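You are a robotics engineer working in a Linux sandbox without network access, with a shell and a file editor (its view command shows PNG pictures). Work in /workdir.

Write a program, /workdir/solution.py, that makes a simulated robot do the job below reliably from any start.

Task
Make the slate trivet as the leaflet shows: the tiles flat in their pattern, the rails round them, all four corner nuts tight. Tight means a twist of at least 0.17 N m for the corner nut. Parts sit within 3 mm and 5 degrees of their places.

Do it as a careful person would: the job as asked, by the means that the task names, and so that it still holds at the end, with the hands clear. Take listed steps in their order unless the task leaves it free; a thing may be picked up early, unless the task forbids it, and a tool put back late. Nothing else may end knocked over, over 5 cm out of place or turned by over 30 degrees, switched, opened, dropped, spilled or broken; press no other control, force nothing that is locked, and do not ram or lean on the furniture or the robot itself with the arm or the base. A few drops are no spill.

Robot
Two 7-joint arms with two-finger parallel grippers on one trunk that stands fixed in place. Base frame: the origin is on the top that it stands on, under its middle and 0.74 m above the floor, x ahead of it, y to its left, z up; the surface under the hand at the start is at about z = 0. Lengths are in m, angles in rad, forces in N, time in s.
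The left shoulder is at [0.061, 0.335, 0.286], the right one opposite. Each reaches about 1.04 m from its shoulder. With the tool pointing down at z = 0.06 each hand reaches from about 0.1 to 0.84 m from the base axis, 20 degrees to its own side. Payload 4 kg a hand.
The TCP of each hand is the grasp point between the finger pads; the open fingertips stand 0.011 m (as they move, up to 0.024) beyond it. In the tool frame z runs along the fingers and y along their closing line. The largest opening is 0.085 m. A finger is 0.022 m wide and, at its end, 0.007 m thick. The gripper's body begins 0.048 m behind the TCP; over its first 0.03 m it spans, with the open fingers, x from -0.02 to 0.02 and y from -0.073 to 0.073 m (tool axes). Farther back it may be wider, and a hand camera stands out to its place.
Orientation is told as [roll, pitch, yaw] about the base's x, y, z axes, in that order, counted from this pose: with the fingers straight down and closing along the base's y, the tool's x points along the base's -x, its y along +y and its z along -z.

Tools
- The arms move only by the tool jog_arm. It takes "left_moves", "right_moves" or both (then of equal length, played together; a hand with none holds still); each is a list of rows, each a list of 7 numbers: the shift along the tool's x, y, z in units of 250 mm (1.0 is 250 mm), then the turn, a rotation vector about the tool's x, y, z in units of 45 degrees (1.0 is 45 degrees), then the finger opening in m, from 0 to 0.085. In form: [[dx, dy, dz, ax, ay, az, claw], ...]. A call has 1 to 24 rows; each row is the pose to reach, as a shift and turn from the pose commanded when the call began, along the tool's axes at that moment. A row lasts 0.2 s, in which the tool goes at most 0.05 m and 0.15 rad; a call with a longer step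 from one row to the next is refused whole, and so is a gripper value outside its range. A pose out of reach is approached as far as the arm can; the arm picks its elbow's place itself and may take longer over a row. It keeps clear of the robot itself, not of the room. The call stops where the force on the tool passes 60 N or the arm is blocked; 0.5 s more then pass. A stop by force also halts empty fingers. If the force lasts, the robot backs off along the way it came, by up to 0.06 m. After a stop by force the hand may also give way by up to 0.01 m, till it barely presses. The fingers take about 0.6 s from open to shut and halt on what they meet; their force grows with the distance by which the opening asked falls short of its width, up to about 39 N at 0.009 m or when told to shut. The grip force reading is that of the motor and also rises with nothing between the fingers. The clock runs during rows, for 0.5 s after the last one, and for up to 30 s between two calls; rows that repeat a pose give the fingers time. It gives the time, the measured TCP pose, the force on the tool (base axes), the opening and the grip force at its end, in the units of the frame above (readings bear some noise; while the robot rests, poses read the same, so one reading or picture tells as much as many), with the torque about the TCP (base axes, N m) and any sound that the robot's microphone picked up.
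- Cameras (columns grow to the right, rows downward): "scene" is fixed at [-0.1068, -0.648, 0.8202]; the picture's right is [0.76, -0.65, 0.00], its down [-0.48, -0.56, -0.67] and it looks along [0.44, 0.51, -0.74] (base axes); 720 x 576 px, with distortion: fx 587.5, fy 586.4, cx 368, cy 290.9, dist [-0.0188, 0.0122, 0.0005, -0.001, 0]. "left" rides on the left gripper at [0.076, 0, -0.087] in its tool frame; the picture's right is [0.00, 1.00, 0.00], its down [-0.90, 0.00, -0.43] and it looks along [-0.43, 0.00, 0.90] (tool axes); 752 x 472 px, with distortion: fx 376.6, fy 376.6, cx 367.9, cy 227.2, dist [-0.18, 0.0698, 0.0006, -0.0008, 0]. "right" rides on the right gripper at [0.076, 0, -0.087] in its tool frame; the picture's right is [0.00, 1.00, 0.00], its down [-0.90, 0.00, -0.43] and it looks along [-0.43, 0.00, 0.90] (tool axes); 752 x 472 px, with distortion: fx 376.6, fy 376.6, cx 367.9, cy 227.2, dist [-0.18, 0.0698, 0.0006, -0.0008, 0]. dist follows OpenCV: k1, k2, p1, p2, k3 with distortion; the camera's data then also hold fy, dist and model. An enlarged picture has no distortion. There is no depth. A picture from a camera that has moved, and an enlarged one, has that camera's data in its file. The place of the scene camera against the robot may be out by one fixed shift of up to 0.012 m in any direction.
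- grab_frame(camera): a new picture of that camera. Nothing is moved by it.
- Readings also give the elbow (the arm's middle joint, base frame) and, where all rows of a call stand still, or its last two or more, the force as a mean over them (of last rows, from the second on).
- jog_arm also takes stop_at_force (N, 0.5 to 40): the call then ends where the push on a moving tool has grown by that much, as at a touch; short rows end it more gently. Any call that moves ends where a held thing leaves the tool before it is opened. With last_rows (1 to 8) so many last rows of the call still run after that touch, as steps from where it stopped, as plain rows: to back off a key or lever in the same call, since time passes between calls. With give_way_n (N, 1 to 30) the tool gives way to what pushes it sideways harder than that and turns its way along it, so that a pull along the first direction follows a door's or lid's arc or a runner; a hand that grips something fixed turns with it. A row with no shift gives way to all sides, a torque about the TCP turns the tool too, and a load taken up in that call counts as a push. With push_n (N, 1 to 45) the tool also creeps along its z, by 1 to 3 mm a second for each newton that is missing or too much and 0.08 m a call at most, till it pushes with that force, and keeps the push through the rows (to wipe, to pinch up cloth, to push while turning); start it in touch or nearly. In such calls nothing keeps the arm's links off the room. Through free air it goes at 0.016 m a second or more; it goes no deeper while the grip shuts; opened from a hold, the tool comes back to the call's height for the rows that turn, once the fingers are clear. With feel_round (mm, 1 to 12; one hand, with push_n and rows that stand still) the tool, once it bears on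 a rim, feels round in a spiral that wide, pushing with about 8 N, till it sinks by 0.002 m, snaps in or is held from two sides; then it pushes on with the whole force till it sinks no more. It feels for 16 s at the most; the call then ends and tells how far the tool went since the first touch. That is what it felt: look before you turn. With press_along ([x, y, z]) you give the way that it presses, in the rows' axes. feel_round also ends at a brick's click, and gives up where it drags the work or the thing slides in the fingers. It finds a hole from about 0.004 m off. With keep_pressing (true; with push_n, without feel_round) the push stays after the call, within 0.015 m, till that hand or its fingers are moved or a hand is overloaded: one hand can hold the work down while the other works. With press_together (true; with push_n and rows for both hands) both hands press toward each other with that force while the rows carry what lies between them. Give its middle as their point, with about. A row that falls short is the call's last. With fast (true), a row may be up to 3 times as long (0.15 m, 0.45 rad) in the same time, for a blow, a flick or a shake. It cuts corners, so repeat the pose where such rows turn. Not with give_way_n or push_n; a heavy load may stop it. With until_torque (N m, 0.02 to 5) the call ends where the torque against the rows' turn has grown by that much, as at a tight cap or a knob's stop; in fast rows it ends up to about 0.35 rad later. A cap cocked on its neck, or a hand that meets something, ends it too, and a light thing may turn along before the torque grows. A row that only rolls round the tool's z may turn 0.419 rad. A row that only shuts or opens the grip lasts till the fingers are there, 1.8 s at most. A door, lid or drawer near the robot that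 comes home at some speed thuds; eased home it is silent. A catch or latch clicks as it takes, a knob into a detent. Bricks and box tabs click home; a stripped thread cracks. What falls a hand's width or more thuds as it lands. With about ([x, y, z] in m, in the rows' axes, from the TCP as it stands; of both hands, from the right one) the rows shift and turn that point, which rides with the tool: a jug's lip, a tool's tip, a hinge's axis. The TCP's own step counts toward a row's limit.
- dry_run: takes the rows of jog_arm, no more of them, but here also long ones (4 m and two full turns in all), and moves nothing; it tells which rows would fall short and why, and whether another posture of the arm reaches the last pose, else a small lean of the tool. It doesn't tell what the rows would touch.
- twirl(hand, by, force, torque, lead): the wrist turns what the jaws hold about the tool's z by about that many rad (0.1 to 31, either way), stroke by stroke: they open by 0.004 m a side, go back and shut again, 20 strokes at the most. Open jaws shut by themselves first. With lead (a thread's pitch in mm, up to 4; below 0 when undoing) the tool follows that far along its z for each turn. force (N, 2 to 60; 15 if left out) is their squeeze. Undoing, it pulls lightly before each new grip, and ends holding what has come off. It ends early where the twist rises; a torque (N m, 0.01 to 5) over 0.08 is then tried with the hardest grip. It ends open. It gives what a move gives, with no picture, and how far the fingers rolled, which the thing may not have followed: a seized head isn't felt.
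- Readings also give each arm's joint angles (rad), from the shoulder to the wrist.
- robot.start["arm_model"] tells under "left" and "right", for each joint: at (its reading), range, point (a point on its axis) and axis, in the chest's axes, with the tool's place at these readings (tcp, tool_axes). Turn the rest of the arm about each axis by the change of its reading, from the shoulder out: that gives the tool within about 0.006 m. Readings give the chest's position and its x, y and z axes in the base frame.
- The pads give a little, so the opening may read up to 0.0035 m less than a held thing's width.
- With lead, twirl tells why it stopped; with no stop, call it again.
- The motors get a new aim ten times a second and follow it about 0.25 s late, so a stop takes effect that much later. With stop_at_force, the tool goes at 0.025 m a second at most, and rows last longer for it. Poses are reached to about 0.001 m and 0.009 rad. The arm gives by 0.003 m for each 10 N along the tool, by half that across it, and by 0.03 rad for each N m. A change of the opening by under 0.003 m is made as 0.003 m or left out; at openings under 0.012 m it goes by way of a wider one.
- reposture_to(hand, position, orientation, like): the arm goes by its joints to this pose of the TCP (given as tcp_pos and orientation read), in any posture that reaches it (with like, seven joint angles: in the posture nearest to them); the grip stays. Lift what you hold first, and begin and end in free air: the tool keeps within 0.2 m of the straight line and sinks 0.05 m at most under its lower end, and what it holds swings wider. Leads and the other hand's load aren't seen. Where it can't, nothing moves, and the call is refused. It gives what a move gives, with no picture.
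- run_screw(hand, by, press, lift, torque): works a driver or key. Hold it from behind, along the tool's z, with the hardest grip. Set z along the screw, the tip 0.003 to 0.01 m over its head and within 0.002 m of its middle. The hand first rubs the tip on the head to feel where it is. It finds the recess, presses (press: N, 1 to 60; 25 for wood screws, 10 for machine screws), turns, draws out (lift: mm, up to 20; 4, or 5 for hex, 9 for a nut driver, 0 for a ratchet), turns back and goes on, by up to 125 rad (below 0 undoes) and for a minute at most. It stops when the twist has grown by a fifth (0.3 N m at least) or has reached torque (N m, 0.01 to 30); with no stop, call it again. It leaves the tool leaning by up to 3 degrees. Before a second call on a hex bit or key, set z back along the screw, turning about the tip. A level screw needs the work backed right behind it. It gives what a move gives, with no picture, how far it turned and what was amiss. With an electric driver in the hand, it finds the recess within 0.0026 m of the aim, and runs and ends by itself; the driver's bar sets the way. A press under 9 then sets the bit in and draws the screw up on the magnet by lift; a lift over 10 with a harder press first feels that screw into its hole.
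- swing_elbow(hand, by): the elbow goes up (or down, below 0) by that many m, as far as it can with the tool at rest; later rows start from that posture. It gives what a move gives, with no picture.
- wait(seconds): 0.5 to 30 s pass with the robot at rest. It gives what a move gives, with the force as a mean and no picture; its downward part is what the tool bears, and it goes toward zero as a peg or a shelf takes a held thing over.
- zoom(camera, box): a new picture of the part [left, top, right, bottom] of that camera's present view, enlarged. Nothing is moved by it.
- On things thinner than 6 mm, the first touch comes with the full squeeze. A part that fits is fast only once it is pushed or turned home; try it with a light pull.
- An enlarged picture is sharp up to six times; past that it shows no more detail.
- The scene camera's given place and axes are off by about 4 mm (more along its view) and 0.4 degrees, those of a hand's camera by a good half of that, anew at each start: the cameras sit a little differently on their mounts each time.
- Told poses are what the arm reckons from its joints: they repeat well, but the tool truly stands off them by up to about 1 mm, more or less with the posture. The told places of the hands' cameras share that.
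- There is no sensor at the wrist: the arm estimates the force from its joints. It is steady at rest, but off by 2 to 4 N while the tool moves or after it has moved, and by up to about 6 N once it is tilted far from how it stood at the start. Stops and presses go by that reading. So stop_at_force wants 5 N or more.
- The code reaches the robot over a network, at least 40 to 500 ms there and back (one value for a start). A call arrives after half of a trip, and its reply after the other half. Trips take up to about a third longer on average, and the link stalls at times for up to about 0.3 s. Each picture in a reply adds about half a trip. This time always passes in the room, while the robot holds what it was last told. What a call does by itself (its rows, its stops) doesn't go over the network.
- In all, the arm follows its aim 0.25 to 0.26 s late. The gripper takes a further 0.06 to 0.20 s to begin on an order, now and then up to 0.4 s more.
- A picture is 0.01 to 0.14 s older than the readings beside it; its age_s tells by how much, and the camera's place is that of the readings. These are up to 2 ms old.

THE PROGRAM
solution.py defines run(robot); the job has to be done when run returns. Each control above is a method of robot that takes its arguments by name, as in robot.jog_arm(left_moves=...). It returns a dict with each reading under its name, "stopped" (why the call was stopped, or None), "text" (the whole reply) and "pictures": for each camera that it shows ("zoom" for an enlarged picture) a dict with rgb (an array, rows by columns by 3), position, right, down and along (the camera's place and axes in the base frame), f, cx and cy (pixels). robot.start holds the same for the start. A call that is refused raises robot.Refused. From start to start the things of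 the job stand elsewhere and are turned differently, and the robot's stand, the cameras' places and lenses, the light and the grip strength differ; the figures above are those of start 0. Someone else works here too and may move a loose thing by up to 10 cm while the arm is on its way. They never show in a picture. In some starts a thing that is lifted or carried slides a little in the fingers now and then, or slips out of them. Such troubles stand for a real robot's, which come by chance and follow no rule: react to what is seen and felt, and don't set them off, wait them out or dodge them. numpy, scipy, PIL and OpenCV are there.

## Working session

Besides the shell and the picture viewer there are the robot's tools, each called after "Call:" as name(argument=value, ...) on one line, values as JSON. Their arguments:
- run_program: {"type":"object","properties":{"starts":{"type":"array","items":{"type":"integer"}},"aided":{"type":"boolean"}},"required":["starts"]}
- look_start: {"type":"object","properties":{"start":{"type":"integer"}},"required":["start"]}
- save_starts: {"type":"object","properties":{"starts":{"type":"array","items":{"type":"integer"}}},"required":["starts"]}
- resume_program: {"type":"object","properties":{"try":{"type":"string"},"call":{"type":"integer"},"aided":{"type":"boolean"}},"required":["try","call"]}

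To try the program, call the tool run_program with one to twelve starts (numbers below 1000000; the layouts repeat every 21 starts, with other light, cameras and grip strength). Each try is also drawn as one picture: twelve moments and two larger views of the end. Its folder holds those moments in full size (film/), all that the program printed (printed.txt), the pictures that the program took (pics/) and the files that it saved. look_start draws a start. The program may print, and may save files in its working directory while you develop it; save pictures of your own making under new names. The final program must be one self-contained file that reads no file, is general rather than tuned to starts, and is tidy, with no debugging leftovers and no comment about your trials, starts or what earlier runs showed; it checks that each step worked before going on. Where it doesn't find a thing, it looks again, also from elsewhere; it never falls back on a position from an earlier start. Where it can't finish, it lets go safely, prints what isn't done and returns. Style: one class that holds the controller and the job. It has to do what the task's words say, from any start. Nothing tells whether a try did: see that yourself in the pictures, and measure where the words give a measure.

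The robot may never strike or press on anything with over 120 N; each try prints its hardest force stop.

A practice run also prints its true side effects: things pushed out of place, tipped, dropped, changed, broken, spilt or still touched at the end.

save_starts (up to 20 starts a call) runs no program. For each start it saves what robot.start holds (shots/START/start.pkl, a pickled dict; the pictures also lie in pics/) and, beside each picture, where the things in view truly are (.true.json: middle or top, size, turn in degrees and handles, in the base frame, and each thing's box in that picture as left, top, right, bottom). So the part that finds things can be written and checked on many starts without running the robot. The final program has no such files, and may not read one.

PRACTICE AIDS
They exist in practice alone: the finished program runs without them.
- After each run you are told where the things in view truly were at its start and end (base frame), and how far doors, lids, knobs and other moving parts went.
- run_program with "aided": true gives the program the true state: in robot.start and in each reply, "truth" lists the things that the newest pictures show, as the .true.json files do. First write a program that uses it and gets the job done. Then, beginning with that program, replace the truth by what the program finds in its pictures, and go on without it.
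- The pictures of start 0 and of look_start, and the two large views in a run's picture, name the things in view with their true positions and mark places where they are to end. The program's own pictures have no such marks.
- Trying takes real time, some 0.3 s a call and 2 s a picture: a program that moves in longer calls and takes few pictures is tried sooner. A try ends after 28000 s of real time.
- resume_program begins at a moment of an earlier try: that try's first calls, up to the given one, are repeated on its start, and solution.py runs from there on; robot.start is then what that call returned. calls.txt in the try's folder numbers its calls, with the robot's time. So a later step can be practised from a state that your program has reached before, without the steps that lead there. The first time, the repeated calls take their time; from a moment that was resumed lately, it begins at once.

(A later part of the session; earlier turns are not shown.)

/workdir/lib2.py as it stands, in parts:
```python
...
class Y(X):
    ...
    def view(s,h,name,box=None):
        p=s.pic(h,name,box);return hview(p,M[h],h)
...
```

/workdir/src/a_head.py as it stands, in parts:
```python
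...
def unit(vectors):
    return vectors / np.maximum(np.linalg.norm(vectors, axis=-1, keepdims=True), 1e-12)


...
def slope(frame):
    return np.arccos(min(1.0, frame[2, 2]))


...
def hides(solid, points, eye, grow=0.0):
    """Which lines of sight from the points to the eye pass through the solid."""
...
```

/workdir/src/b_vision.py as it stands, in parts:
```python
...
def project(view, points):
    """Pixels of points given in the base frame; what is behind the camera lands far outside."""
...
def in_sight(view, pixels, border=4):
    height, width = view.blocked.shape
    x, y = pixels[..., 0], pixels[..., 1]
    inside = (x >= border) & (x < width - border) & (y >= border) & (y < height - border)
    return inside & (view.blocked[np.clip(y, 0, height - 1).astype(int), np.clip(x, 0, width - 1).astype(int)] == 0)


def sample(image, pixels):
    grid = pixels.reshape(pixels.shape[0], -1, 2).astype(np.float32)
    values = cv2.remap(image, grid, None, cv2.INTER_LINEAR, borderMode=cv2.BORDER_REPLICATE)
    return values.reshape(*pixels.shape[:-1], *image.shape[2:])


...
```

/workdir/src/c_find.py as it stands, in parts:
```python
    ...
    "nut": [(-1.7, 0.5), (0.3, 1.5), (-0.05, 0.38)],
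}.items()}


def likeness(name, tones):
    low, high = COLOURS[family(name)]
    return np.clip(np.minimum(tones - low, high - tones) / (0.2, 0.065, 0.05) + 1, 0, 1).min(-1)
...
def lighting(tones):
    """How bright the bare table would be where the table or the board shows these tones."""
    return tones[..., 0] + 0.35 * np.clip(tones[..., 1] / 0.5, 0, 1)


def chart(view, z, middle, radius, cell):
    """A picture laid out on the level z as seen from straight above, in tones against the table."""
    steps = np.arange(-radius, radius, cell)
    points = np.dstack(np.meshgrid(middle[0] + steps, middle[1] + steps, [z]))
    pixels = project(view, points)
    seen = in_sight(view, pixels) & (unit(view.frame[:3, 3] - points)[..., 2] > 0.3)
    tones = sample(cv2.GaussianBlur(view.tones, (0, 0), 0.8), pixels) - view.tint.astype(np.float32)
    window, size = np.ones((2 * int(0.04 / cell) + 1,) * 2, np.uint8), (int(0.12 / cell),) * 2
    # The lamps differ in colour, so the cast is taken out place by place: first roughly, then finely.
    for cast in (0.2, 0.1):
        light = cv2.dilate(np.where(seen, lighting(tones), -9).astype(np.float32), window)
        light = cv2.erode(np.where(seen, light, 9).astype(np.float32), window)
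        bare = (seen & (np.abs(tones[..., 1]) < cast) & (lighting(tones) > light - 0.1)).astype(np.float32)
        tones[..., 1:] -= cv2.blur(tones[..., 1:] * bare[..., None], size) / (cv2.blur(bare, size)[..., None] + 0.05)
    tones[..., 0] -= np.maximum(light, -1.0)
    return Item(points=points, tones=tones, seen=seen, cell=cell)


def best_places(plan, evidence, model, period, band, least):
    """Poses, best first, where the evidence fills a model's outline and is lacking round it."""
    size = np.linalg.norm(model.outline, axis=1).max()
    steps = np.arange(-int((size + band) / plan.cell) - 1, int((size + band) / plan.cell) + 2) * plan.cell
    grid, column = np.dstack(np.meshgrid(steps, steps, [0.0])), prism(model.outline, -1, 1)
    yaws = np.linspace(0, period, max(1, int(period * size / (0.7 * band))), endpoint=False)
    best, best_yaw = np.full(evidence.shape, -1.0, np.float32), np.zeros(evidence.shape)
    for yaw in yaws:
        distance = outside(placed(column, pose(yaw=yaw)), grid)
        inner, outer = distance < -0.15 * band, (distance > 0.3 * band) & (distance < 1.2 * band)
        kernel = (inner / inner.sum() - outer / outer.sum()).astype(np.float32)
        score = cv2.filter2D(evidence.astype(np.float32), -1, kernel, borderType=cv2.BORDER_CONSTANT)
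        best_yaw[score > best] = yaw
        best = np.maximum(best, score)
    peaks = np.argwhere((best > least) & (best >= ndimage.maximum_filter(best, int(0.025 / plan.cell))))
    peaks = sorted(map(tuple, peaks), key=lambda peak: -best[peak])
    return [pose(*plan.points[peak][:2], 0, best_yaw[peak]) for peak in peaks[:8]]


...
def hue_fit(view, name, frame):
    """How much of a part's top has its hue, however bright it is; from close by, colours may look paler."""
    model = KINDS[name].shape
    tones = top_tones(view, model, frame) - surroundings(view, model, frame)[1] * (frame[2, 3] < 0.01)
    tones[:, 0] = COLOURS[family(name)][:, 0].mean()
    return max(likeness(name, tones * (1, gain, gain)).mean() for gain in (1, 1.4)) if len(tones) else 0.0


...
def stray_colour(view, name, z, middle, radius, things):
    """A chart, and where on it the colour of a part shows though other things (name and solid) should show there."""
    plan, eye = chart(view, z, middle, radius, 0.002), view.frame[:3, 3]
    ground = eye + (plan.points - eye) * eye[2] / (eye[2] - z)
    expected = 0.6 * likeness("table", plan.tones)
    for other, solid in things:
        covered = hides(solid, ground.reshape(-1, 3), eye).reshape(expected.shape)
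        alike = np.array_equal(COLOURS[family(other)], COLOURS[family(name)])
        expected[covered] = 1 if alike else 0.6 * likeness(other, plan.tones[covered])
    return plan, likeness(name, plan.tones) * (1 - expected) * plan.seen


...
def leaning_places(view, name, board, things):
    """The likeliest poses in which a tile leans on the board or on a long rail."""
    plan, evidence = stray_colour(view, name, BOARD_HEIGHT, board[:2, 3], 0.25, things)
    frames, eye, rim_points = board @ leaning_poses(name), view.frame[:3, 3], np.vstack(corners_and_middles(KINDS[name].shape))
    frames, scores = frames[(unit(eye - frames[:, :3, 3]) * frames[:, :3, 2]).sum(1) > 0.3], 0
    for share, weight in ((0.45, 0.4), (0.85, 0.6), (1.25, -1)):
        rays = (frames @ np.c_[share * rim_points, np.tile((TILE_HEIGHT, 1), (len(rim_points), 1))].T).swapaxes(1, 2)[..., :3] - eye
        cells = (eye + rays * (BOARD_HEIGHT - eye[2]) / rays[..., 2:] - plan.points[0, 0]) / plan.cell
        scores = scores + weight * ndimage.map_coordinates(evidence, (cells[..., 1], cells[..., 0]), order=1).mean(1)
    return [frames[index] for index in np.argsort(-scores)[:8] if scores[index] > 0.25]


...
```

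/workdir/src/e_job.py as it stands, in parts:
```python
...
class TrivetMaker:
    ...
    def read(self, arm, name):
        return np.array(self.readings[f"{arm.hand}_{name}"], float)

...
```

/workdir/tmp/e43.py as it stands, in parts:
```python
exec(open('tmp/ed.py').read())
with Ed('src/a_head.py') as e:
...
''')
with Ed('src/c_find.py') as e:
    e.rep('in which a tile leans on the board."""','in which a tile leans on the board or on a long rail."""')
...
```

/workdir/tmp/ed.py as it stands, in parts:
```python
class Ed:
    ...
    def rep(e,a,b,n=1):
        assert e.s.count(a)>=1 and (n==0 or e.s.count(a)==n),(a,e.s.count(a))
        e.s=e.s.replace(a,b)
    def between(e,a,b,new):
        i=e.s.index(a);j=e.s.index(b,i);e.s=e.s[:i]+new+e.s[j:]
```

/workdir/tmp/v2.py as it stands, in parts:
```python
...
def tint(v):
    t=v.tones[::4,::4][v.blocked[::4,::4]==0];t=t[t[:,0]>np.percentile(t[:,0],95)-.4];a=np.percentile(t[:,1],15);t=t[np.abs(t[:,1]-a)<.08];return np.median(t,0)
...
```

```bash
cd /workdir && export OMP_NUM_THREADS=1 OPENBLAS_NUM_THREADS=1; grep -n "chart(" src/*.py; cat > tmp/e44.py <<'EOF'
exec(open('tmp/ed.py').read())
with Ed('src/c_find.py') as e:
    e.between('''def chart(view, z, middle, radius, cell):''','''def best_places(''','''def chart(view, z, middle, radius, cell, board=None):
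    """A picture laid out on the level z as seen from straight above, in tones against the table."""
    steps, eye = np.arange(-radius, radius, cell), view.frame[:3, 3]
    points = np.dstack(np.meshgrid(middle[0] + steps, middle[1] + steps, [z]))
    ground, pixels = (eye + (points - eye) * eye[2] / (eye[2] - z)).reshape(-1, 3), project(view, points)
    seen = in_sight(view, pixels) & (unit(eye - points)[..., 2] > 0.3)
    tones = sample(cv2.GaussianBlur(view.tones, (0, 0), 0.8), pixels) - view.tint.astype(np.float32)
    window, size = np.ones((2 * int(0.04 / cell) + 1,) * 2, np.uint8), (int(0.12 / cell),) * 2
    usual = hides(board, ground, eye).reshape(*seen.shape, 1) * BOARD_HUE if board else 0
    # The lamps differ in colour, so the cast is taken out place by place: first roughly, then finely.
    for allowed in (0.2, 0.1):
        light = cv2.dilate(np.where(seen, lighting(tones), -9).astype(np.float32), window)
        light = cv2.erode(np.where(seen, light, 9).astype(np.float32), window)
        cast = tones[..., 1:] - usual
        bare = (seen & (np.abs(cast[..., 0]) < allowed) & (lighting(tones) > light - 0.1)).astype(np.float32)
        tones[..., 1:] -= cv2.blur(cast * bare[..., None], size) / (cv2.blur(bare, size)[..., None] + 0.05)
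    tones[..., 0] -= np.maximum(light, -1.0)
    return Item(points=points, ground=ground, tones=tones, seen=seen, cell=cell)


''')
    e.rep('''}.items()}


def likeness''','''}.items()}
BOARD_HUE = np.float32((0.5, 0.2))


def likeness''')
    e.rep('''    plan, eye = chart(view, z, middle, radius, 0.002), view.frame[:3, 3]
    ground = eye + (plan.points - eye) * eye[2] / (eye[2] - z)
''','''    plan = chart(view, z, middle, radius, 0.002, dict(things).get("board"))
''')
    e.rep("covered = hides(solid, ground.reshape(-1, 3), eye).reshape(expected.shape)","covered = hides(solid, plan.ground, view.frame[:3, 3]).reshape(expected.shape)")
    e.rep('''however bright it is; from close by, colours may look paler."""''','''however bright it is; it may look paler from close by, or deeper if it slopes."""''')
    e.rep('''    return max(likeness(name, tones * (1, gain, gain)).mean() for gain in (1, 1.4)) if len(tones) else 0.0
''','''    gains = (0.75, 1, 1.4) if slope(frame) > 0.25 else (1, 1.4)
    return max(likeness(name, tones * (1, gain, gain)).mean() for gain in gains) if len(tones) else 0.0
''')
    e.rep('''    return [frames[index] for index in np.argsort(-scores)[:8] if scores[index] > 0.25]
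''','''    places = []
    for index in np.argsort(-scores)[:min(300, (scores > 0.25).sum())]:
        if sum(np.linalg.norm((frames[index] - place)[:3, 3]) < 0.04 for place in places) < 6:
            places.append(frames[index])
    return places[:15]
''')
EOF
python tmp/e44.py; (python tmp/t19.py | cut -c1-200 > tmp/o19.txt &) ; python tmp/t16.py | cut -c1-170 | awk 'NR==1||/None/'; sleep 15; cat tmp/o19.txt
```

```text
src/c_find.py:35:def chart(view, z, middle, radius, cell):
src/c_find.py:139:    plan, found = chart(view, 0.008, middle, radius, 0.002), []
src/c_find.py:165:    plan, eye = chart(view, z, middle, radius, 0.002), view.frame[:3, 3]
src/c_find.py:226:    plans = [chart(view, BOARD_HEIGHT, (0.35, 0), 0.6, 0.004) for view in views]
src/e_job.py:567:        plan = chart(view, BOARD_HEIGHT, self.board[:2, 3], 0.32, 0.004)
[14420, 14420, 50744, 24332, 24332]
442_left d0.31 6 0.2s 0.5s ('[472.0 193.0 30.1 | 17.19 0.00 -90.00]', 17) | None
444_left d0.35 6 0.2s 0.5s ('[477.3 199.0 31.8 | 14.42 -9.45 -57.45]', 17) | None
832_left d0.38 0 0.2s 0.3s [] | None
905_righ d0.41 14 0.2s 0.9s ('[376.4 209.0 27.9 | 3.45 16.85 11.76]', 17) | None
907_righ d0.21 14 0.2s 1.0s ('[465.6 211.0 27.9 | 3.45 -16.85 -11.76]', 17) | None
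909_righ d0.37 6 0.2s 0.5s ('[476.2 187.0 31.4 | 12.34 12.06 -133.69]', 17) | None
```

```bash
cd /workdir && export OMP_NUM_THREADS=1 OPENBLAS_NUM_THREADS=1; sleep 20; cat tmp/o19.txt; timeout 500 python tmp/t14.py 2>&1 | cut -c1-200; head -8 tmp/dev.py
```

```text
36_54 57 long rail found at view 0 notice long rail [159.2 -121.6 0.0 | 0.00 0.00 88.51]
36_54 238 beige tile found at view 0 notice beige tile [438.0 -375.4 0.0 | 0.00 0.00 -55.22]
36_54 328 black tile found at view 0 notice black tile [460.2 -532.7 0.0 | 0.00 0.00 73.91]
36_54 340 black tile found at view 0 notice black tile [197.5 -379.1 0.0 | 0.00 0.00 51.86]
36_54 436 grey tile found at view 0 notice grey tile [516.4 107.8 0.0 | 0.00 0.00 3.24]
36_57 290 black tile found at view 0 notice black tile [528.7 47.5 0.0 | 0.00 0.00 21.32]
   close look tipped nut [591.4 236.6 0.0 | 0.00 -0.00 -48.10] from [591.7 236.2 98.1 | 179.83 -0.11 131.70]
36_57 496 nut found at view 0 stray tipped nut [589.7 237.7 0.0 | 0.00 -0.00 -48.07]
36_69 99 orange tile found at view 0 notice orange tile [170.4 -286.7 0.0 | 0.00 0.00 81.47]
36_74 256 beige tile found at view 0 notice beige tile [304.5 293.5 0.0 | 0.00 0.00 -25.18]
36_51 248 beige tile found at view 0 notice beige tile [277.3 -443.0 0.0 | 0.00 0.00 141.40]
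   close look beige tile on side 2 [261.1 72.4 0.0 | 0.00 -0.00 148.16] from [306.2 23.6 199.0 | 179.77 0.00 55.10]
36_51 262 beige tile found at view 0 stray beige tile on side 2 [260.9 71.7 0.0 | 0.00 -0.00 148.21]
import sys,pickle,json,time,glob,os
from PIL import Image
SRC=os.environ.get('SRC','/workdir/src')
for f in sorted(glob.glob(SRC+'/[a-d]_*.py')): exec(compile(open(f).read(),f,'exec'))
np.set_printoptions(precision=4,suppress=True,linewidth=200)
_mv=make_view
def make_view(p):
    v=_mv(p);v.rgb=np.asarray(p['rgb'],np.float32);return v
```

```bash
cd /workdir && export OMP_NUM_THREADS=1 OPENBLAS_NUM_THREADS=1; cat tmp/o19.txt; ps aux | grep t19 | head -3
```

```text
agent    19524  0.0  0.0   4320  2684 ?        S    01:47   0:00 grep t19
```

```bash
cd /workdir && for i in $(seq 60); do pgrep -f t19.py >/dev/null || break; sleep 3; done; cat tmp/o19.txt
```

```text
43_120 144 z0.20 tones [-0.6   0.58  0.23] ev 0.01 6 [410.1 -14.1 38.3 | 38.79 6.96 -9.09] [('0.46', 'beige tile', '[374.1 -25.1 31.0 | -0.51 -29.85 89.67]')]
43_120 146 z0.20 tones [-0.78  0.39  0.15] ev 0.10 2 [374.1 -17.7 35.0 | -7.07 -31.15 102.92] [('0.49', 'beige tile', '[374.8 -25.7 29.5 | 0.64 -28.89 88.95]')]
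43_120 148 z0.20 tones [-0.6   0.39  0.15] ev 0.08 6 [374.1 -26.5 32.4 | 12.27 11.81 -44.05] [('0.41', 'beige tile', '[373.0 -24.6 31.6 | 0.49 -30.15 89.33]')]
43_120 150 z0.20 tones [-0.6   0.36  0.13] ev 0.18 6 [368.1 -24.9 32.8 | 9.74 13.96 -55.38] [('0.50', 'beige tile', '[372.6 -24.9 32.1 | 0.40 -30.27 89.68]')]
43_120 152 z0.28 tones [-0.71  0.4   0.15] ev 0.06 9 [374.1 -13.9 38.2 | -9.25 -38.38 104.18] [('0.47', 'beige tile', '[373.8 -24.8 30.5 | 2.27 -28.00 88.08]')]
43_120 154 z0.28 tones [-0.56  0.37  0.14] ev 0.08 8 [504.3 9.3 27.5 | 71.96 -43.41 -167.70] [('0.38', 'beige tile', '[371.2 -24.0 32.7 | -0.60 -30.33 90.45]')]
43_120 156 z0.28 tones [-0.69  0.38  0.15] ev 0.10 6 [386.1 -14.9 36.4 | 20.75 13.16 -31.64] [('0.40', 'beige tile', '[373.1 -24.6 31.9 | 0.08 -30.03 89.41]')]
43_120 158 z0.28 tones [-0.64  0.39  0.14] ev 0.06 8 [374.1 -17.7 35.0 | -7.07 -31.15 102.92] [('0.43', 'beige tile', '[373.8 -25.5 29.7 | 0.93 -28.78 88.52]')]
43_120 160 z0.28 tones [-0.75  0.43  0.17] ev 0.05 5 [380.1 -17.8 35.0 | -7.07 -31.15 102.92] [('0.56', 'beige tile', '[373.5 -25.4 30.8 | -0.34 -28.91 89.87]')]
43_120 162 z0.28 tones [-0.63  0.51  0.2 ] ev 0.01 7 [410.1 -14.1 38.3 | 38.79 6.96 -9.09] [('0.58', 'beige tile', '[374.2 -25.0 30.9 | -0.88 -29.79 90.11]')]
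43_120 164 z0.28 tones [-0.52  0.56  0.22] ev 0.00 11 [380.1 -17.3 35.4 | 8.90 -38.45 75.35] [('0.54', 'beige tile', '[374.2 -25.2 30.9 | -0.93 -29.04 89.90]')]
43_120 166 z0.28 tones [-0.77  0.41  0.16] ev 0.06 1 [404.1 -26.7 32.4 | -12.27 -11.81 135.95] []
43_120 168 z0.28 tones [-0.63  0.39  0.14] ev 0.06 6 [368.1 -17.7 35.0 | -7.07 -31.15 102.92] [('0.41', 'beige tile', '[372.9 -23.8 32.7 | -0.45 -30.91 90.29]')]
43_122 195 z0.20 tones [-0.2   0.2   0.08] ev 1.00 7 [487.9 -56.6 29.9 | -30.31 26.79 124.88] [('0.61', 'beige tile', '[485.4 -55.7 28.4 | -28.04 23.71 129.76]')]
43_122 197 z0.20 tones [-0.21  0.24  0.09] ev 0.76 6 [487.9 -56.6 29.9 | -30.31 26.79 124.88] [('0.63', 'beige tile', '[484.7 -55.9 28.9 | -26.38 23.09 129.89]')]
43_122 199 z0.20 tones [-0.31  0.23  0.09] ev 1.00 6 [488.3 -62.6 31.7 | 32.14 -0.01 -92.74] [('0.45', 'beige tile', '[484.3 -56.7 29.4 | -24.52 23.54 129.89]')]
43_122 201 z0.20 tones [-0.14  0.18  0.08] ev 1.00 8 [483.0 -56.4 28.2 | -23.95 22.10 127.52] [('0.50', 'beige tile', '[486.1 -56.9 28.2 | -28.27 27.94 127.97]')]
43_122 203 z0.28 tones [-0.13  0.17  0.07] ev 1.00 7 [487.9 -56.6 29.9 | -30.31 26.79 124.88] [('0.56', 'beige tile', '[485.5 -56.8 29.2 | -26.93 27.36 128.44]')]
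43_122 205 z0.28 tones [-0.15  0.21  0.09] ev 1.00 6 [487.9 -56.6 29.9 | -30.31 26.79 124.88] [('0.55', 'beige tile', '[486.1 -57.2 28.9 | -28.75 27.95 127.86]')]
43_122 207 z0.28 tones [-0.16  0.2   0.08] ev 1.00 7 [487.9 -56.6 29.9 | -30.31 26.79 124.88] [('0.48', 'beige tile', '[483.8 -56.9 28.6 | -16.46 22.98 132.48]')]
43_122 209 z0.28 tones [-0.14  0.17  0.07] ev 1.00 6 [487.9 -56.6 29.9 | -30.31 26.79 124.88] [('0.53', 'beige tile', '[486.3 -57.3 28.4 | -29.06 28.13 127.73]')]
43_122 211 z0.28 tones [-0.14  0.18  0.07] ev 1.00 8 [487.9 -56.6 29.9 | -30.31 26.79 124.88] [('0.62', 'beige tile', '[485.0 -55.7 29.4 | -26.59 23.63 130.02]')]
43_122 213 z0.28 tones [-0.16  0.19  0.07] ev 1.00 6 [487.9 -56.6 29.9 | -30.31 26.79 124.88] [('0.61', 'beige tile', '[485.0 -55.5 29.4 | -27.04 23.43 129.97]')]
43_122 215 z0.28 tones [-0.17  0.2   0.08] ev 1.00 8 [487.9 -56.6 29.9 | -30.31 26.79 124.88] [('0.62', 'beige tile', '[484.7 -56.3 29.2 | -24.83 23.26 130.37]')]
43_122 217 z0.28 tones [-0.13  0.17  0.07] ev 1.00 6 [487.9 -56.6 29.9 | -30.31 26.79 124.88] [('0.55', 'beige tile', '[484.9 -56.3 29.1 | -23.27 22.28 130.72]')]
43_122 219 z0.28 tones [-0.52  0.49  0.19] ev 0.00 15 [441.0 152.1 16.8 | -0.06 24.64 87.24] []
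```

```bash
cd /workdir && cat build.sh && ./build.sh && wc -l solution.py && awk 'length>132 {print FILENAME": "FNR": "length}' solution.py; python -m pyflakes solution.py 2>&1 | head; ls runs | tail -20
```

```text
#!/bin/bash
# usage: build.sh [extra dev file]
cd /workdir
python - "$@" <<'P'
import glob,sys
parts=[open(f).read().rstrip('\n') for f in sorted(glob.glob('src/[a-e]_*.py'))]+[open(f).read().rstrip('\n') for f in sys.argv[1:]]
open('solution.py','w').write('\n\n\n'.join(parts)+'\n')
P
python -c "import ast;ast.parse(open('solution.py').read())" && wc -l solution.py
2466 solution.py
2466 solution.py
solution.py: 401: 133
python3.13: No module named pyflakes
040_start117
040_start118
040_start119
040_start120
040_start121
040_start122
040_start123
040_start124
040_start125
040_start126
040_start133
040_start134
041_start118
041_start120
041_start124
042_start118
042_start124
043_start120
043_start122
043_start124
```

```bash
cd /workdir && cat src/e_job.py
```

```text
# ---------------------------------------------------------------- the controller and the job

LOOK_HEIGHT, SURVEY_HEIGHT, PRESS_DEPTH = 0.07, 0.28, 0.0016
SNUG_TORQUE, FIRM_TORQUE = 0.19, 0.27
PART_NAMES, FLAT_LIES = [name for name in KINDS if family(name) == name], ("nut", "upturned nut")
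TABLE = prism(rectangle(-3, 3, -3, 3), -1, 0)
CELLS = np.dstack(np.meshgrid(np.arange(-0.06, 1.2, 0.03), np.arange(-0.9, 0.9, 0.03), [0.0])).reshape(-1, 3)


class TrivetMaker:
    """Finds the kit on the table and puts it together in the leaflet's order.

    Whatever goes wrong on the way raises RuntimeError; the job then takes stock and goes on from what it sees.
    """

    def __init__(self, robot):
        self.robot, self.readings = robot, dict(robot.start)
        self.arms = [make_arm(hand, robot.start) for hand in HANDS]
        self.shoulders = np.array([arm.shoulder for arm in self.arms])
        self.stand = stand_balls(self.shoulders)
        self.steps = leaflet_steps()
        self.seats = [seat for step in self.steps for seat in step]
        self.board = self.leaflet = self.wall = self.odds = self.active = self.lost = None
        self.board_in_doubt, self.inspected, self.detours, self.setbacks = False, False, 0, 0
        self.furniture, self.loose, self.phantoms, self.table_points = [], [], [], list(self.shoulders[:, :2])
        self.dice, self.troubles = np.random.default_rng(0), (RuntimeError, ValueError, robot.Refused)

    def say(self, text):
        print(f"{self.readings['clock']:7.1f} s  {text}")

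    # ------------------------------------------------------------ controls

    def call(self, control, **arguments):
        reply = getattr(self.robot, control)(**arguments)
        self.readings.update(reply)
        return reply

    def read(self, arm, name):
        return np.array(self.readings[f"{arm.hand}_{name}"], float)

    def tool(self, arm):
        return tool_pose(self.readings, arm.hand)

    def station(self, arm):
        station, wrist = stations_of(arm, self.tool(arm)), arm.sign * self.read(arm, "joint angles")[6]
        station[ROLL] = wrist + wrap(station[ROLL] - wrist)
        return station

    def other(self, arm):
        return self.arms[arm is self.arms[0]]

    def reckon(self, arm):
        """Keep track of the pose last commanded, from which rows count; the tool stands within a small step of it."""
        error = unscrew(inverse(arm.aim) @ self.tool(arm))
        arm.aim = arm.aim @ screw(error * np.where(np.abs(error) > np.repeat([0.001, 0.009], 3), 1, 0.25))

    def jog(self, arm, rows, **options):
        """Play rows of shifts, turns and openings; tells whether the hand stopped at a touch."""
        moves = np.round(np.array(rows) / [*ROW_UNITS, 1], 6).tolist()
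        stopped = self.call("jog_arm", **{f"{arm.hand}_moves": moves}, **options)["stopped"]
        arm.aim = arm.aim @ screw(rows[-1][:6])
        self.reckon(arm)
        self.feel_load(arm)
        if stopped and not options:
            arm.mishaps.append(self.station(arm))
            raise RuntimeError(f"the {arm.hand} hand was stopped: {stopped}")
        return bool(stopped)

    def feel_load(self, arm):
        if arm.load and self.read(arm, "opening") < KINDS[arm.load.name].width - 0.006:
            self.lost = Item(name=arm.load.name, frame=self.tool(arm) @ inverse(arm.load.grip))
            arm.load = None
            raise RuntimeError(f"the {self.lost.name} slipped out of the {arm.hand} hand")

    def play(self, arm, path, **options):
        """Go through tool poses; tells whether the hand stopped at a touch."""
        for first in range(0, len(path), MOST_ROWS):
            back, poses = inverse(arm.aim), path[first:first + MOST_ROWS]
            if self.jog(arm, [[*unscrew(back @ frame), arm.claw] for frame in poses], **options):
                return True
            if np.abs(shortfall(self.tool(arm), poses[-1]) / np.repeat([0.012, 0.04], 3)).max() > 1:
                arm.mishaps.append(stations_of(arm, poses[-1]))
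                raise RuntimeError(f"the {arm.hand} hand fell short of its aim")
        return False

    def line(self, start, goal, step=ROW_SHIFT):
        change = unscrew(inverse(start) @ goal)
        count = 1 + int(max(np.linalg.norm(change[:3]) / step, np.linalg.norm(change[3:]) / ROW_TURN))
        return [start @ screw(change * k / count) for k in range(1, count + 1)]

    def move(self, arm, goal):
        self.play(arm, self.line(arm.aim, goal))

    def lift(self, arm, by):
        self.move(arm, raised(arm.aim, by))

    def lower(self, arm, height, force=8, line=UP):
        """Go down a line slowly till the TCP is at this height; tells whether something was touched on the way."""
        goal = pose(*line * (height - arm.aim[2, 3]) / line[2]) @ arm.aim
        return self.play(arm, self.line(arm.aim, goal, 0.005), stop_at_force=force)

    def settle(self, arm, goal, within, points):
        """Go to a pose near by, so exactly that these points in tool axes are over their places.

        The arm moves in small steps, so it comes at the pose anew till that is so.
        """
        def miss():
            return np.hypot(*(carry(self.tool(arm), points) - carry(goal, points))[:, :2].T).max()

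        self.move(arm, goal)
        for allowed in within + np.linspace(0, 0.0003, 7):
            if np.linalg.norm(self.read(arm, "ft_force")) > 12:
                arm.mishaps.append(self.station(arm))
                raise RuntimeError(f"the {arm.hand} hand touches something")
            if allowed - 0.0007 < miss() < allowed + 0.0005:
                self.snap(arm)
            if miss() < allowed:
                break
            side = self.dice.uniform(0, TURN)
            self.play(arm, [pose(0.003 * np.cos(side), 0.003 * np.sin(side), 0.002) @ goal @ pose(yaw=0.03), goal])

    def set_claw(self, arm, opening):
        arm.claw = min(WIDE_OPEN, float(opening))
        self.jog(arm, [[0, 0, 0, 0, 0, 0, arm.claw]])

    # ------------------------------------------------------------ getting about

    def cover(self, arm):
        """Balls that cover the hand and what it holds, in tool axes."""
        hand = hand_balls(min(WIDE_OPEN, max(arm.claw, self.read(arm, "opening"))))
        return np.vstack([hand, load_balls(arm.load.name, arm.load.grip)]) if arm.load else hand

    def balls(self, arm):
        return arm_balls(arm, self.read(arm, "joint angles"), self.cover(arm))

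    def sweep(self, arm, path):
        """The balls that an arm covers at each pose of a path from where it is: its elbow swings along."""
        return arm_balls(arm, follow(arm, self.read(arm, "joint angles"), path), self.cover(arm))

    def clearance(self, balls, others=None):
        """How far each set of balls stays from the furniture, the stand and other balls; fingertips get the least margin."""
        room = [outside(solid, balls[..., :3]) - balls[..., 3] for solid in self.furniture]
        room += [ball_gaps(balls, self.stand) - np.minimum(balls[..., 3] - 0.009, 0.008)]
        room += [] if others is None else [ball_gaps(balls, others) - 0.02]
        return np.min(room, 0).min(-1)

    def effort(self, arm, tools, opening):
        """How awkward each of a stack of tool poses is for an arm; infinite where it can't take the pose."""
        flat = tools.reshape(-1, 4, 4)
        stations, costs = stations_of(arm, flat), np.full(len(flat), np.inf)
        near = (np.abs(stations[:, REACH] - 0.45) < 0.28) & (np.abs(stations[:, ROLL]) < 3.0)
        if near.any():
            stations = stations[near]
            angles = postures(arm, stations)
            balls = arm_balls(arm, angles, hand_balls(min(opening, WIDE_OPEN)))
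            room, bulk = self.clearance(balls), balls[:, balls[0, :, 3] > 0.015]
            studs = np.c_[carry(self.board, [stud.corners[8:].mean(0) for stud in STUDS]), np.zeros(4)]
            good = reaches(arm, angles, flat[near], 0.025) & (room > 0.005)
            good &= (lowest(bulk) > 0.018) & (ball_gaps(bulk, studs).min(-1) > 0.003)
            good &= (outside(placed(FRAMED_BOARD, self.board), bulk[..., :3]) - bulk[..., 3]).min(-1) > -0.003
            rise = (TRAVEL_HEIGHT - lowest(balls)).clip(0)[:, None, None] * (0, 0, 1, 0)
            good &= self.clearance(np.hstack([balls + rise / 2, balls + rise])) > -0.001
            excess = np.c_[0.04 - room, np.hypot(*stations[:, OUTWARD:].T), np.abs(stations[:, ROLL]) - 2.2,
                           np.abs(angles[:, 0]) - 1.8, 0.8 - angles[:, 3], angles[:, 3] - 2.3, 0.2 - angles[:, 5],
                           stations[:, REACH] - 0.7, 0.28 - np.hypot(*(flat[near, :2, 3] - self.other(arm).shoulder[:2]).T)]
            cost = excess.clip(0) @ (200, 10, 4, 12, 6, 12, 4, 500, 400)
            for mishap in arm.mishaps:
                cost += 12 * (way_length(mishap, stations) < 0.4)
            costs[near] = np.where(good, cost, np.inf)
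        return costs.reshape(tools.shape[:-2])

    def approach_cost(self, arm, tools):
        return way_length(self.station(arm), stations_of(arm, tools)) + 5 * (arm is not self.active)

    def route(self, arm, end, others=None):
        """Tool poses that lead to a station clear of everything, and the balls that they sweep; None if there are none."""
        local, start, angles = self.cover(arm), self.station(arm), self.read(arm, "joint angles")
        lifted = np.array([start, end])
        for station, tool in zip(lifted, tools_at(arm, lifted)):
            station[HEIGHT] += max(0, TRAVEL_HEIGHT - (carry(tool, local[:, :3])[:, 2] - local[:, 3]).min())
        for attempt in range(120):
            mix = np.sort(self.dice.uniform(-0.3, 1.3, (2, 6)), 0).clip(0, 1) if attempt > 3 else np.outer((0.2, 0.8), np.ones(6))
            vias = lifted[0] + mix * (lifted[1] - lifted[0])
            vias[:, HEIGHT] += (0, 0.04, 0.1, 0.2)[attempt % 4]
            vias += self.dice.normal(size=(2, 6)) * (0.3, 0.1, 0, 0.6, 0.15, 0.15) * min(1, max(0, attempt - 3) / 30)
            corners = [start, lifted[0], *(vias if attempt else []), lifted[1], end]
            legs = [leg(arm, a, b) for a, b in zip(corners, corners[1:])]
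            path = tools_at(arm, np.vstack([start, *legs]))
            joints = follow(arm, angles, path)
            balls = arm_balls(arm, joints, local)
            room, up, down = self.clearance(balls, others), len(legs[0]), len(path) - len(legs[-1])
            if (reaches(arm, joints, path, -0.01)[1:].all() and lowest(balls[up:down]).min() > TRAVEL_HEIGHT - 0.006
                    and room[down - 1:].min() > -0.004 and room[up:down].min() > min(0.025, room[up], room[down - 1]) - 0.003):
                return Item(path=path[1:], balls=balls)
        return None

    def travel(self, arm, goal, opening=None):
        """Take a hand to a tool pose anywhere, with the other arm out of its way."""
        self.active, arm.claw = arm, arm.claw if opening is None else min(WIDE_OPEN, opening)
        if not arm.load:
            self.straighten(arm)
        end, idle = stations_of(arm, goal), self.other(arm)
        route = self.route(arm, end)
        if route and not self.make_way(idle, route.balls.reshape(-1, 4)):
            route = self.route(arm, end, self.balls(idle))
        if route is None:
            arm.mishaps.append(end)
            self.make_way(arm, self.balls(idle) + (0, 0, 0, 0.15))
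            self.straighten(arm, 0.55 if arm.load else 0)
            raise RuntimeError(f"the {arm.hand} hand has no clear way")
        self.play(arm, route.path)

    def make_way(self, arm, swept):
        """Park an arm clear of the balls that the other will sweep; tells whether it is clear."""
        if ball_gaps(self.balls(arm), swept).min() > 0.05:
            return True
        self.straighten(arm)
        here, gap = self.station(arm), ball_gaps(self.balls(arm), swept).min()
        for count, bearing, near, high in ((300, 1.6, 0.27, 0.42), (900, 1.9, 0.19, 0.55)):
            parks = self.dice.uniform((-bearing, near, 0.15, -2.2, 0, 0), (bearing, 0.5, high, 2.2, 0, 0), (count, 6))
            parks[::2, ROLL] = np.clip(here[ROLL], -2, 2)
            balls = arm_balls(arm, postures(arm, parks), self.cover(arm))
            room, over_board = (np.array([ball_gaps(park, others).min() for park in balls])
                                for others in (swept, np.c_[self.board[None, :3, 3], 0.2]))
            cost = self.effort(arm, tools_at(arm, parks), WIDE_OPEN) + way_length(here, parks)
            cost += 60 * (0.2 - room).clip(0) + 20 * (0.2 - over_board).clip(0) + np.where(room > max(0.025, gap), 0, np.inf)
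            for index in np.argsort(cost)[:min(4, np.isfinite(cost).sum())]:
                route = self.route(arm, parks[index], self.balls(self.other(arm)))
                if route:
                    self.play(arm, route.path)
                    return True
        return gap > 0.025

    def clear_path(self, arm, path):
        """Make sure that an arm has room to follow a path of tool poses."""
        balls = self.sweep(arm, path)
        if self.clearance(balls).min() < -0.012 or not self.make_way(self.other(arm), balls.reshape(-1, 4)):
            arm.mishaps.append(stations_of(arm, path[-1]))
            raise RuntimeError(f"the {arm.hand} arm has no room to go on")

    def straighten(self, arm, allowed=0.55):
        """Bring an arm back to its elbow-up posture if it has strayed from that."""
        if np.abs(postures(arm, self.station(arm)[None])[0] - self.read(arm, "joint angles")).max() < allowed:
            return
        if self.station(arm)[HEIGHT] < 0.13:
            self.lift(arm, 0.14 - self.station(arm)[HEIGHT])
        here, angles = self.station(arm), self.read(arm, "joint angles")
        ends = here + self.dice.normal(size=(150, 6)) * (0.3, 0.08, 0.05, 0.3, 0, 0)
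        ends = ends.clip((-1.5, 0.3, 0.16, -2.6, 0, 0), (1.5, 0.62, 0.38, 2.6, 0, 0))
        goals = postures(arm, ends)
        balls = arm_balls(arm, np.linspace(angles, goals, 20), self.cover(arm))
        room = self.clearance(balls, self.balls(self.other(arm)))
        good = (room.min(0) > np.minimum(0.02, room[0] - 0.003)) & (lowest(balls).min(0) > TRAVEL_HEIGHT)
        cost = np.abs(goals - angles).max(1) + 30 * (0.06 - room.min(0)).clip(0) + np.where(good, 0, np.inf)
        cost += self.effort(arm, tools_at(arm, ends), WIDE_OPEN) / 5
        for index in np.argsort(cost)[:min(4, np.isfinite(cost).sum())]:
            position, orientation = told_pose(tools_at(arm, ends[index]))
            with suppress(self.robot.Refused):
                self.call("reposture_to", hand=arm.hand, position=position, orientation=orientation, like=goals[index].tolist())
                self.reckon(arm)
                return

    # ------------------------------------------------------------ looking

    def view_of(self, picture, arm=None):
        """A picture of an arm's camera, or of the scene camera, with what the robot itself hides marked."""
< truncated lines 267-1028 >
...       part.slides += 1
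        self.travel(arm, raised(start, RAIL_HEIGHT + 0.002), PUSH_OPENING)
        if self.lower(arm, start[2, 3]) and self.tool(arm)[2, 3] > start[2, 3] + 0.003:
            raise RuntimeError(f"the fingers met something on the way down beside the {part.name}")
        self.shove(arm, self.line(arm.aim, goal, 0.005), goal)
        before, part.frame = part.frame, nearest_turn(part.name, self.board @ seat.frame, part.frame)
        clear = pose(*0.004 * outward[:2, 0]) @ arm.aim
        self.play(arm, [clear, raised(clear, 0.03)] + self.line(raised(clear, 0.03), lookout))
        self.find_near(arm, part, [before])

    def misplacement(self, part, seat):
        """The shifts and turns, in board axes, that a part lacks to its seat."""
        return shortfall(nearest_turn(part.name, inverse(self.board) @ part.frame, seat.frame), seat.frame)

    def needs_squaring(self, part, seat):
        """Whether an end tile has to be pushed home, which can be done till the short rail is laid."""
        if KINDS[part.name] is not END_KIND or self.laid_at_end(seat, "short rail") or part.slides > 4:
            return False
        jut = np.abs(carry(inverse(self.board) @ part.frame, END.body.corners)[:, 0]).max() - FIELD_X
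        return not part.slides or jut > 0.00015 * part.slides - 0.0006 or abs(self.misplacement(part, seat)[5]) > 0.04

    def accept(self, part, seat, within):
        """Count a part as laid if it is this near to its seat; tells whether it is."""
        missing, local = self.misplacement(part, seat), nearest_turn(part.name, inverse(self.board) @ part.frame, seat.frame)
        if np.hypot(*missing[:2]) > within or abs(missing[5]) > 0.06 or self.needs_squaring(part, seat):
            return False
        seat.laid, seat.done = levelled(local, seat.frame[2, 3]), part.name != "nut"
        if not part.name.endswith("tile"):
            seat.laid[:2, 3] = seat.frame[:2, 3] - missing[:2].clip(-STUD_PLAY, STUD_PLAY)
        self.inspected, self.detours = False, 0
        self.forget(part)
        return True

    def bring_to_seat(self, part, seat):
        """Count a part as laid, or slide or press it toward its seat; tells whether any of that could be done."""
        missing, tile = self.misplacement(part, seat), part.name.endswith("tile")
        distance, height = np.hypot(*missing[:2]), -missing[2]
        if part.name != seat.name:
            return False
        if part.name.endswith("rail") and not part.pressed and distance < 0.004 and height < 0.01:
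            self.press_home(part, seat)
            return True
        if (height > (0.004 if tile else 0.0015 + THREAD_LENGTH * (part.name == "nut")) or askew(part.frame)
                or abs(missing[5]) > (0.1 if KINDS[part.name] is END_KIND else 0.06)):
            return False
        # A rail that has been felt to lie flat on the board so near its seat is on both its studs.
        if self.accept(part, seat, min(0.0009 + 0.0003 * part.slides, 0.0019) if tile else 0.004 if part.pressed else 0.0025):
            self.say(f"{part.name} laid, {1000 * distance:.1f} mm and {np.degrees(abs(missing[5])):.1f} degrees off")
            return True
        shift = (self.board[:3, :3] @ missing[:3]) * (1, 1, 0)
        course = body(part.name, raised(self.board @ seat.frame, 0.002))
        if not tile or part.slides > 7 or distance > 0.07:
            return False
        if distance > 0.004 and not free_ways(course, self.clutter(part), -0.85 * shift[None])[0]:
            return False
        if self.needs_squaring(part, seat) and abs(missing[1]) < 0.002 + 0.3 * abs(missing[0]):
            self.push_home(part, seat)
        else:
            self.drag(part, shift)
        return True

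    def inspect(self):
        """Look at the whole assembly from above; tiles that don't seem to be on their seats have to be seen to again."""
        view = self.look(self.overlook(0.14))
        self.locate_board(view)
        for seat in self.laid_parts():
            if seat.name.endswith("tile") and seat.rounds < 3:
                if self.laid_at_end(seat, "short rail"):
                    seat.frame = seat.place
                part = self.reopen(seat)
                part.slides = 3
                if not (self.spot(view, part) and self.accept(part, seat, 0.002)):
                    self.say(f"the {seat.name} needs a closer look")
                    seat.rounds, part.distance = seat.rounds + 1, np.inf
        self.inspected = True

    def stroke_range(self, seat):
        """The arm, and the rolls between which it can turn a nut without coming near anything."""
        options, middle = [], (self.board @ seat.frame)[:3, 3] + (0, 0, NUT_COLLAR + tip_length(NUT_WIDTH))
        for arm in self.arms:
            stations = np.tile(stations_of(arm, pose(*middle) @ TOOL_DOWN), (27, 1))
            stations[:, ROLL] = np.linspace(-2.6, 2.6, 27)
            tools = tools_at(arm, stations)
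            costs = self.effort(arm, np.stack([tools, raised(tools, 0.04)]), 0.036).max(0)
            for low, high in itertools.combinations(range(27), 2):
                if 4 <= high - low <= 20:
                    cost = costs[low:high + 1].max() + 150 / (high - low) + 5 * (arm is not self.active)
                    options.append((cost, arm, stations[high], 0.2 * (high - low)))
        cost, arm, station, span = min(options, key=lambda option: option[0])
        if not np.isfinite(cost):
            raise RuntimeError("no hand can turn this nut")
        return arm, station, span

    def nut_height(self, arm, seat):
        """Look at a nut on its stud: where the stud is, and how far the nut stands above the rail."""
        view = self.look(arm)
        self.locate_board(view, [body("nut", raised(self.board @ seat.frame, rise)) for rise in (0, THREAD_LENGTH)])
        results = [fit(view, NUT, raised(self.board @ seat.frame, rise), (0.0003, 0.0003, 0.002, 0, 0, 0))
                   for rise in (0, 0.003, 0.006, -NUT_COLLAR)]
        best = max(results, key=lambda result: result.share)
        if best.share < 0.5:
            seat.laid, self.lost = None, Item(name="nut", frame=self.board @ seat.frame)
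            raise RuntimeError("the nut isn't on its stud")
        return best.frame[:3, 3], (inverse(self.board @ seat.frame) @ best.frame)[2, 3]

    def stroke(self, arm, start, span):
        """The turns along a stroke from a station, and the balls that the arm then covers."""
        turns = np.linspace(0, span, 21)
        return turns, self.sweep(arm, [tools_at(arm, start) @ pose(yaw=turn) for turn in turns])

    def twirl(self, arm, start, span, torque):
        """Turn a nut by one stroke from a station; tells how far that could go and whether the twist rose to this torque."""
        self.play(arm, tools_at(arm, np.vstack([leg(arm, self.station(arm), start), start])))
        turns, balls = self.stroke(arm, start, span)
        by = turns[np.logical_and.accumulate(self.clearance(balls, self.balls(self.other(arm))) > -0.004)].max(initial=0)
        if by < 0.6:
            arm.mishaps.append(start)
            raise RuntimeError(f"the {arm.hand} arm has no room to turn the nut")
        stopped = self.call("twirl", hand=arm.hand, by=float(by), torque=torque, force=40, lead=1000 * THREAD_PITCH)["stopped"]
        self.reckon(arm)
        if self.read(arm, "opening") < NUT_WIDTH:
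            raise RuntimeError("the fingers lost the nut")
        return by, "torque asked" in str(stopped)

    def tighten(self, seat):
        """Run a nut down its stud, then tighten it by torque."""
        arm, start, span = self.stroke_range(seat)
        tool = tools_at(arm, start)
        self.travel(arm, raised(tool, 0.04), NUT_WIDTH + 0.011)
        self.make_way(self.other(arm), self.stroke(arm, start, span)[1].reshape(-1, 4))
        tool[:2, 3] = self.nut_height(arm, seat)[0][:2]
        self.settle(arm, raised(tool, 0.02), 0.0005, [(0, 0, 0.02)])
        if self.lower(arm, tool[2, 3]) and self.tool(arm)[2, 3] > tool[2, 3] + 0.003:
            raise RuntimeError("the fingers met something on the way down to the nut")
        start, left, felt = stations_of(arm, tool), 1.5 * THREAD_LENGTH / THREAD_PITCH * TURN, False
        while left > 0 and not felt:
            by, snug = self.twirl(arm, start, span, SNUG_TORQUE)
            left -= by
            # A weak grip slips before the firm torque is reached; the snug one then confirms that the nut stands.
            felt = snug and any(self.twirl(arm, start, 0.8, torque)[1] for torque in (FIRM_TORQUE, SNUG_TORQUE))
        self.lift(arm, 0.04)
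        height = self.nut_height(arm, seat)[1]
        if not felt and height < -NUT_COLLAR / 2:
            self.reopen(seat).name, seat.rounds = "upturned nut", 0
            raise RuntimeError("the nut spins freely: it is upside down on its stud")
        seat.rounds += 1
        seat.done = (felt or seat.rounds > 1) and height < THREAD_LENGTH / 2
        if not seat.done:
            raise RuntimeError(f"the nut isn't tight yet ({1000 * height:.1f} mm above the rail)")
        self.say("nut tight" if felt else "nut as tight as the hardest grip gets it")

    # ------------------------------------------------------------ the job

    def advance(self):
        """Do the next thing that the leaflet asks for."""
        seats = next(filter(None, ([seat for seat in step if not seat.done] for step in self.steps)), [])
        name = seats[0].name if seats else None
        if self.board_in_doubt:
            return self.find_board_again()
        for arm in self.arms:
            if arm.load:
                return self.deliver(arm, family(arm.load.name) == name)
        if self.lost:
            lost, self.lost = self.lost, None
            return self.survey([lost.name], self.odds_round(lost.frame, 0.15), 4, 0.2)
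        for seat in seats:
            if seat.laid is not None:
                return self.tighten(seat)
        parts = list(filter(self.on_board, self.known(name)))
        if (name in ("short rail", None) or any(seat.failures > 1 for seat in seats)) and not parts and not self.inspected:
            return self.inspect()
        for part in parts:
            if part.distance == np.inf:
                return self.look_closely(part)
        for part, seat in sorted(itertools.product(parts, seats), key=lambda pair: np.hypot(*self.misplacement(*pair)[:2])):
            if self.bring_to_seat(part, seat):
                return None
        if not self.known(name):
            self.odds **= 0.7
            self.survey([name], self.odds, 10, SURVEY_HEIGHT - 0.04 * (self.setbacks % 3))
            if not self.known(name):
                self.phantoms = []
                raise RuntimeError(f"no {name} can be found")
        parts = parts or self.known(name)
        parts = [part for part in parts if part.name == parts[-1].name]
        if parts[0].name in STANDING:
            return self.look_closely(parts[0]) and self.topple(parts[0])
        plan, limit = self.plan_pick(parts, seats), 45 + 10 * self.detours
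        if not plan or plan.cost > limit or plan.part.reaches > 3:
            self.detours += 1
            plan = min(filter(None, [plan, self.plan_pick(parts, seats, True)]), key=lambda plan: plan.cost, default=None)
        if plan and plan.part.reaches < 4 and plan.cost < limit:
            return self.pick(plan)
        part = plan.part if plan else parts[self.dice.integers(len(parts))]
        part.reaches, part.pressed = 0, False
        if not self.look_closely(part):
            return None
        return self.sweep_off(part) if self.leans_on_board(part) else self.drag(part, self.better_place(part, seats))

    def progress(self):
        """How many parts are done, and one more once all of them have been inspected."""
        done = [seat.done for seat in self.seats]
        return sum(done) + (all(done) and self.inspected)

    def take_stock(self):
        """After a mishap: lift the hands clear, and open those that hold nothing."""
        self.call("wait", seconds=0.5)
        for arm in self.arms:
            if not arm.load and self.read(arm, "grip_force") > 5:
                self.set_claw(arm, self.read(arm, "opening") + 0.008)
            rise = TRAVEL_HEIGHT - lowest(self.balls(arm))
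            if rise > 0.005:
                self.lift(arm, rise)
            self.straighten(arm, 0.55 if arm.load else 0.35)

    def persist(self, action, finished=lambda: True, most_setbacks=32):
        """Repeat an action till it has got somewhere, taking stock after each mishap."""
        self.setbacks, shaken = 0, False
        for _ in range(160):
            try:
                if shaken:
                    shaken = False
                    self.take_stock()
                action()
                if finished():
                    return
            except self.troubles as mishap:
                self.say(mishap)
                self.setbacks, shaken = self.setbacks + 1, True
                if self.setbacks > most_setbacks:
                    break
        raise RuntimeError("too much has gone wrong with this step")

    def prepare(self):
        """Calibrate the cameras, make sure of the leaflet's place and find the parts."""
        views = {}

        def next_camera():
            if self.board_in_doubt:
                self.find_board_again()
            arm = next(arm for arm in self.arms if arm.hand not in views)
            views[arm.hand] = self.calibrate(arm)

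        self.persist(next_camera, lambda: len(views) == len(self.arms))
        leaflet, support = fit_together(sum(views.values(), []), PAGE, self.leaflet, (0.005, 0.002, 0.004, 0.008, 0.02, 0.01),
                                        PAGE_MOUNTING)
        self.leaflet = leaflet if support > 40 else self.leaflet
        self.furniture = furniture(self.leaflet, self.wall, self.shoulders)
        self.odds = self.odds_round(self.board, 0.55)
        self.persist(lambda: self.survey(PART_NAMES, self.odds, 8))

    def finish(self):
        """Leave the hands empty and clear of the work."""
        self.take_stock()
        for arm in self.arms:
            if arm.load:
                self.deliver(arm, False)
            if lowest(self.balls(arm)) < 0.12:
                self.lift(arm, 0.07)

    def work(self):
        try:
            self.find_room()
            self.prepare()
            while (reached := self.progress()) <= len(self.seats):
                self.persist(self.advance, lambda: self.progress() > reached)
        except self.troubles as reason:
            self.say(f"giving up: {reason}")
        try:
            self.finish()
        except self.troubles as reason:
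            self.say(f"the hands could not be cleared: {reason}")
        undone = [seat.name for seat in self.seats if not seat.done]
        self.say(f"not done: {', '.join(undone)}" if undone else "the trivet is finished")


def run(robot):
    TrivetMaker(robot).work()
```

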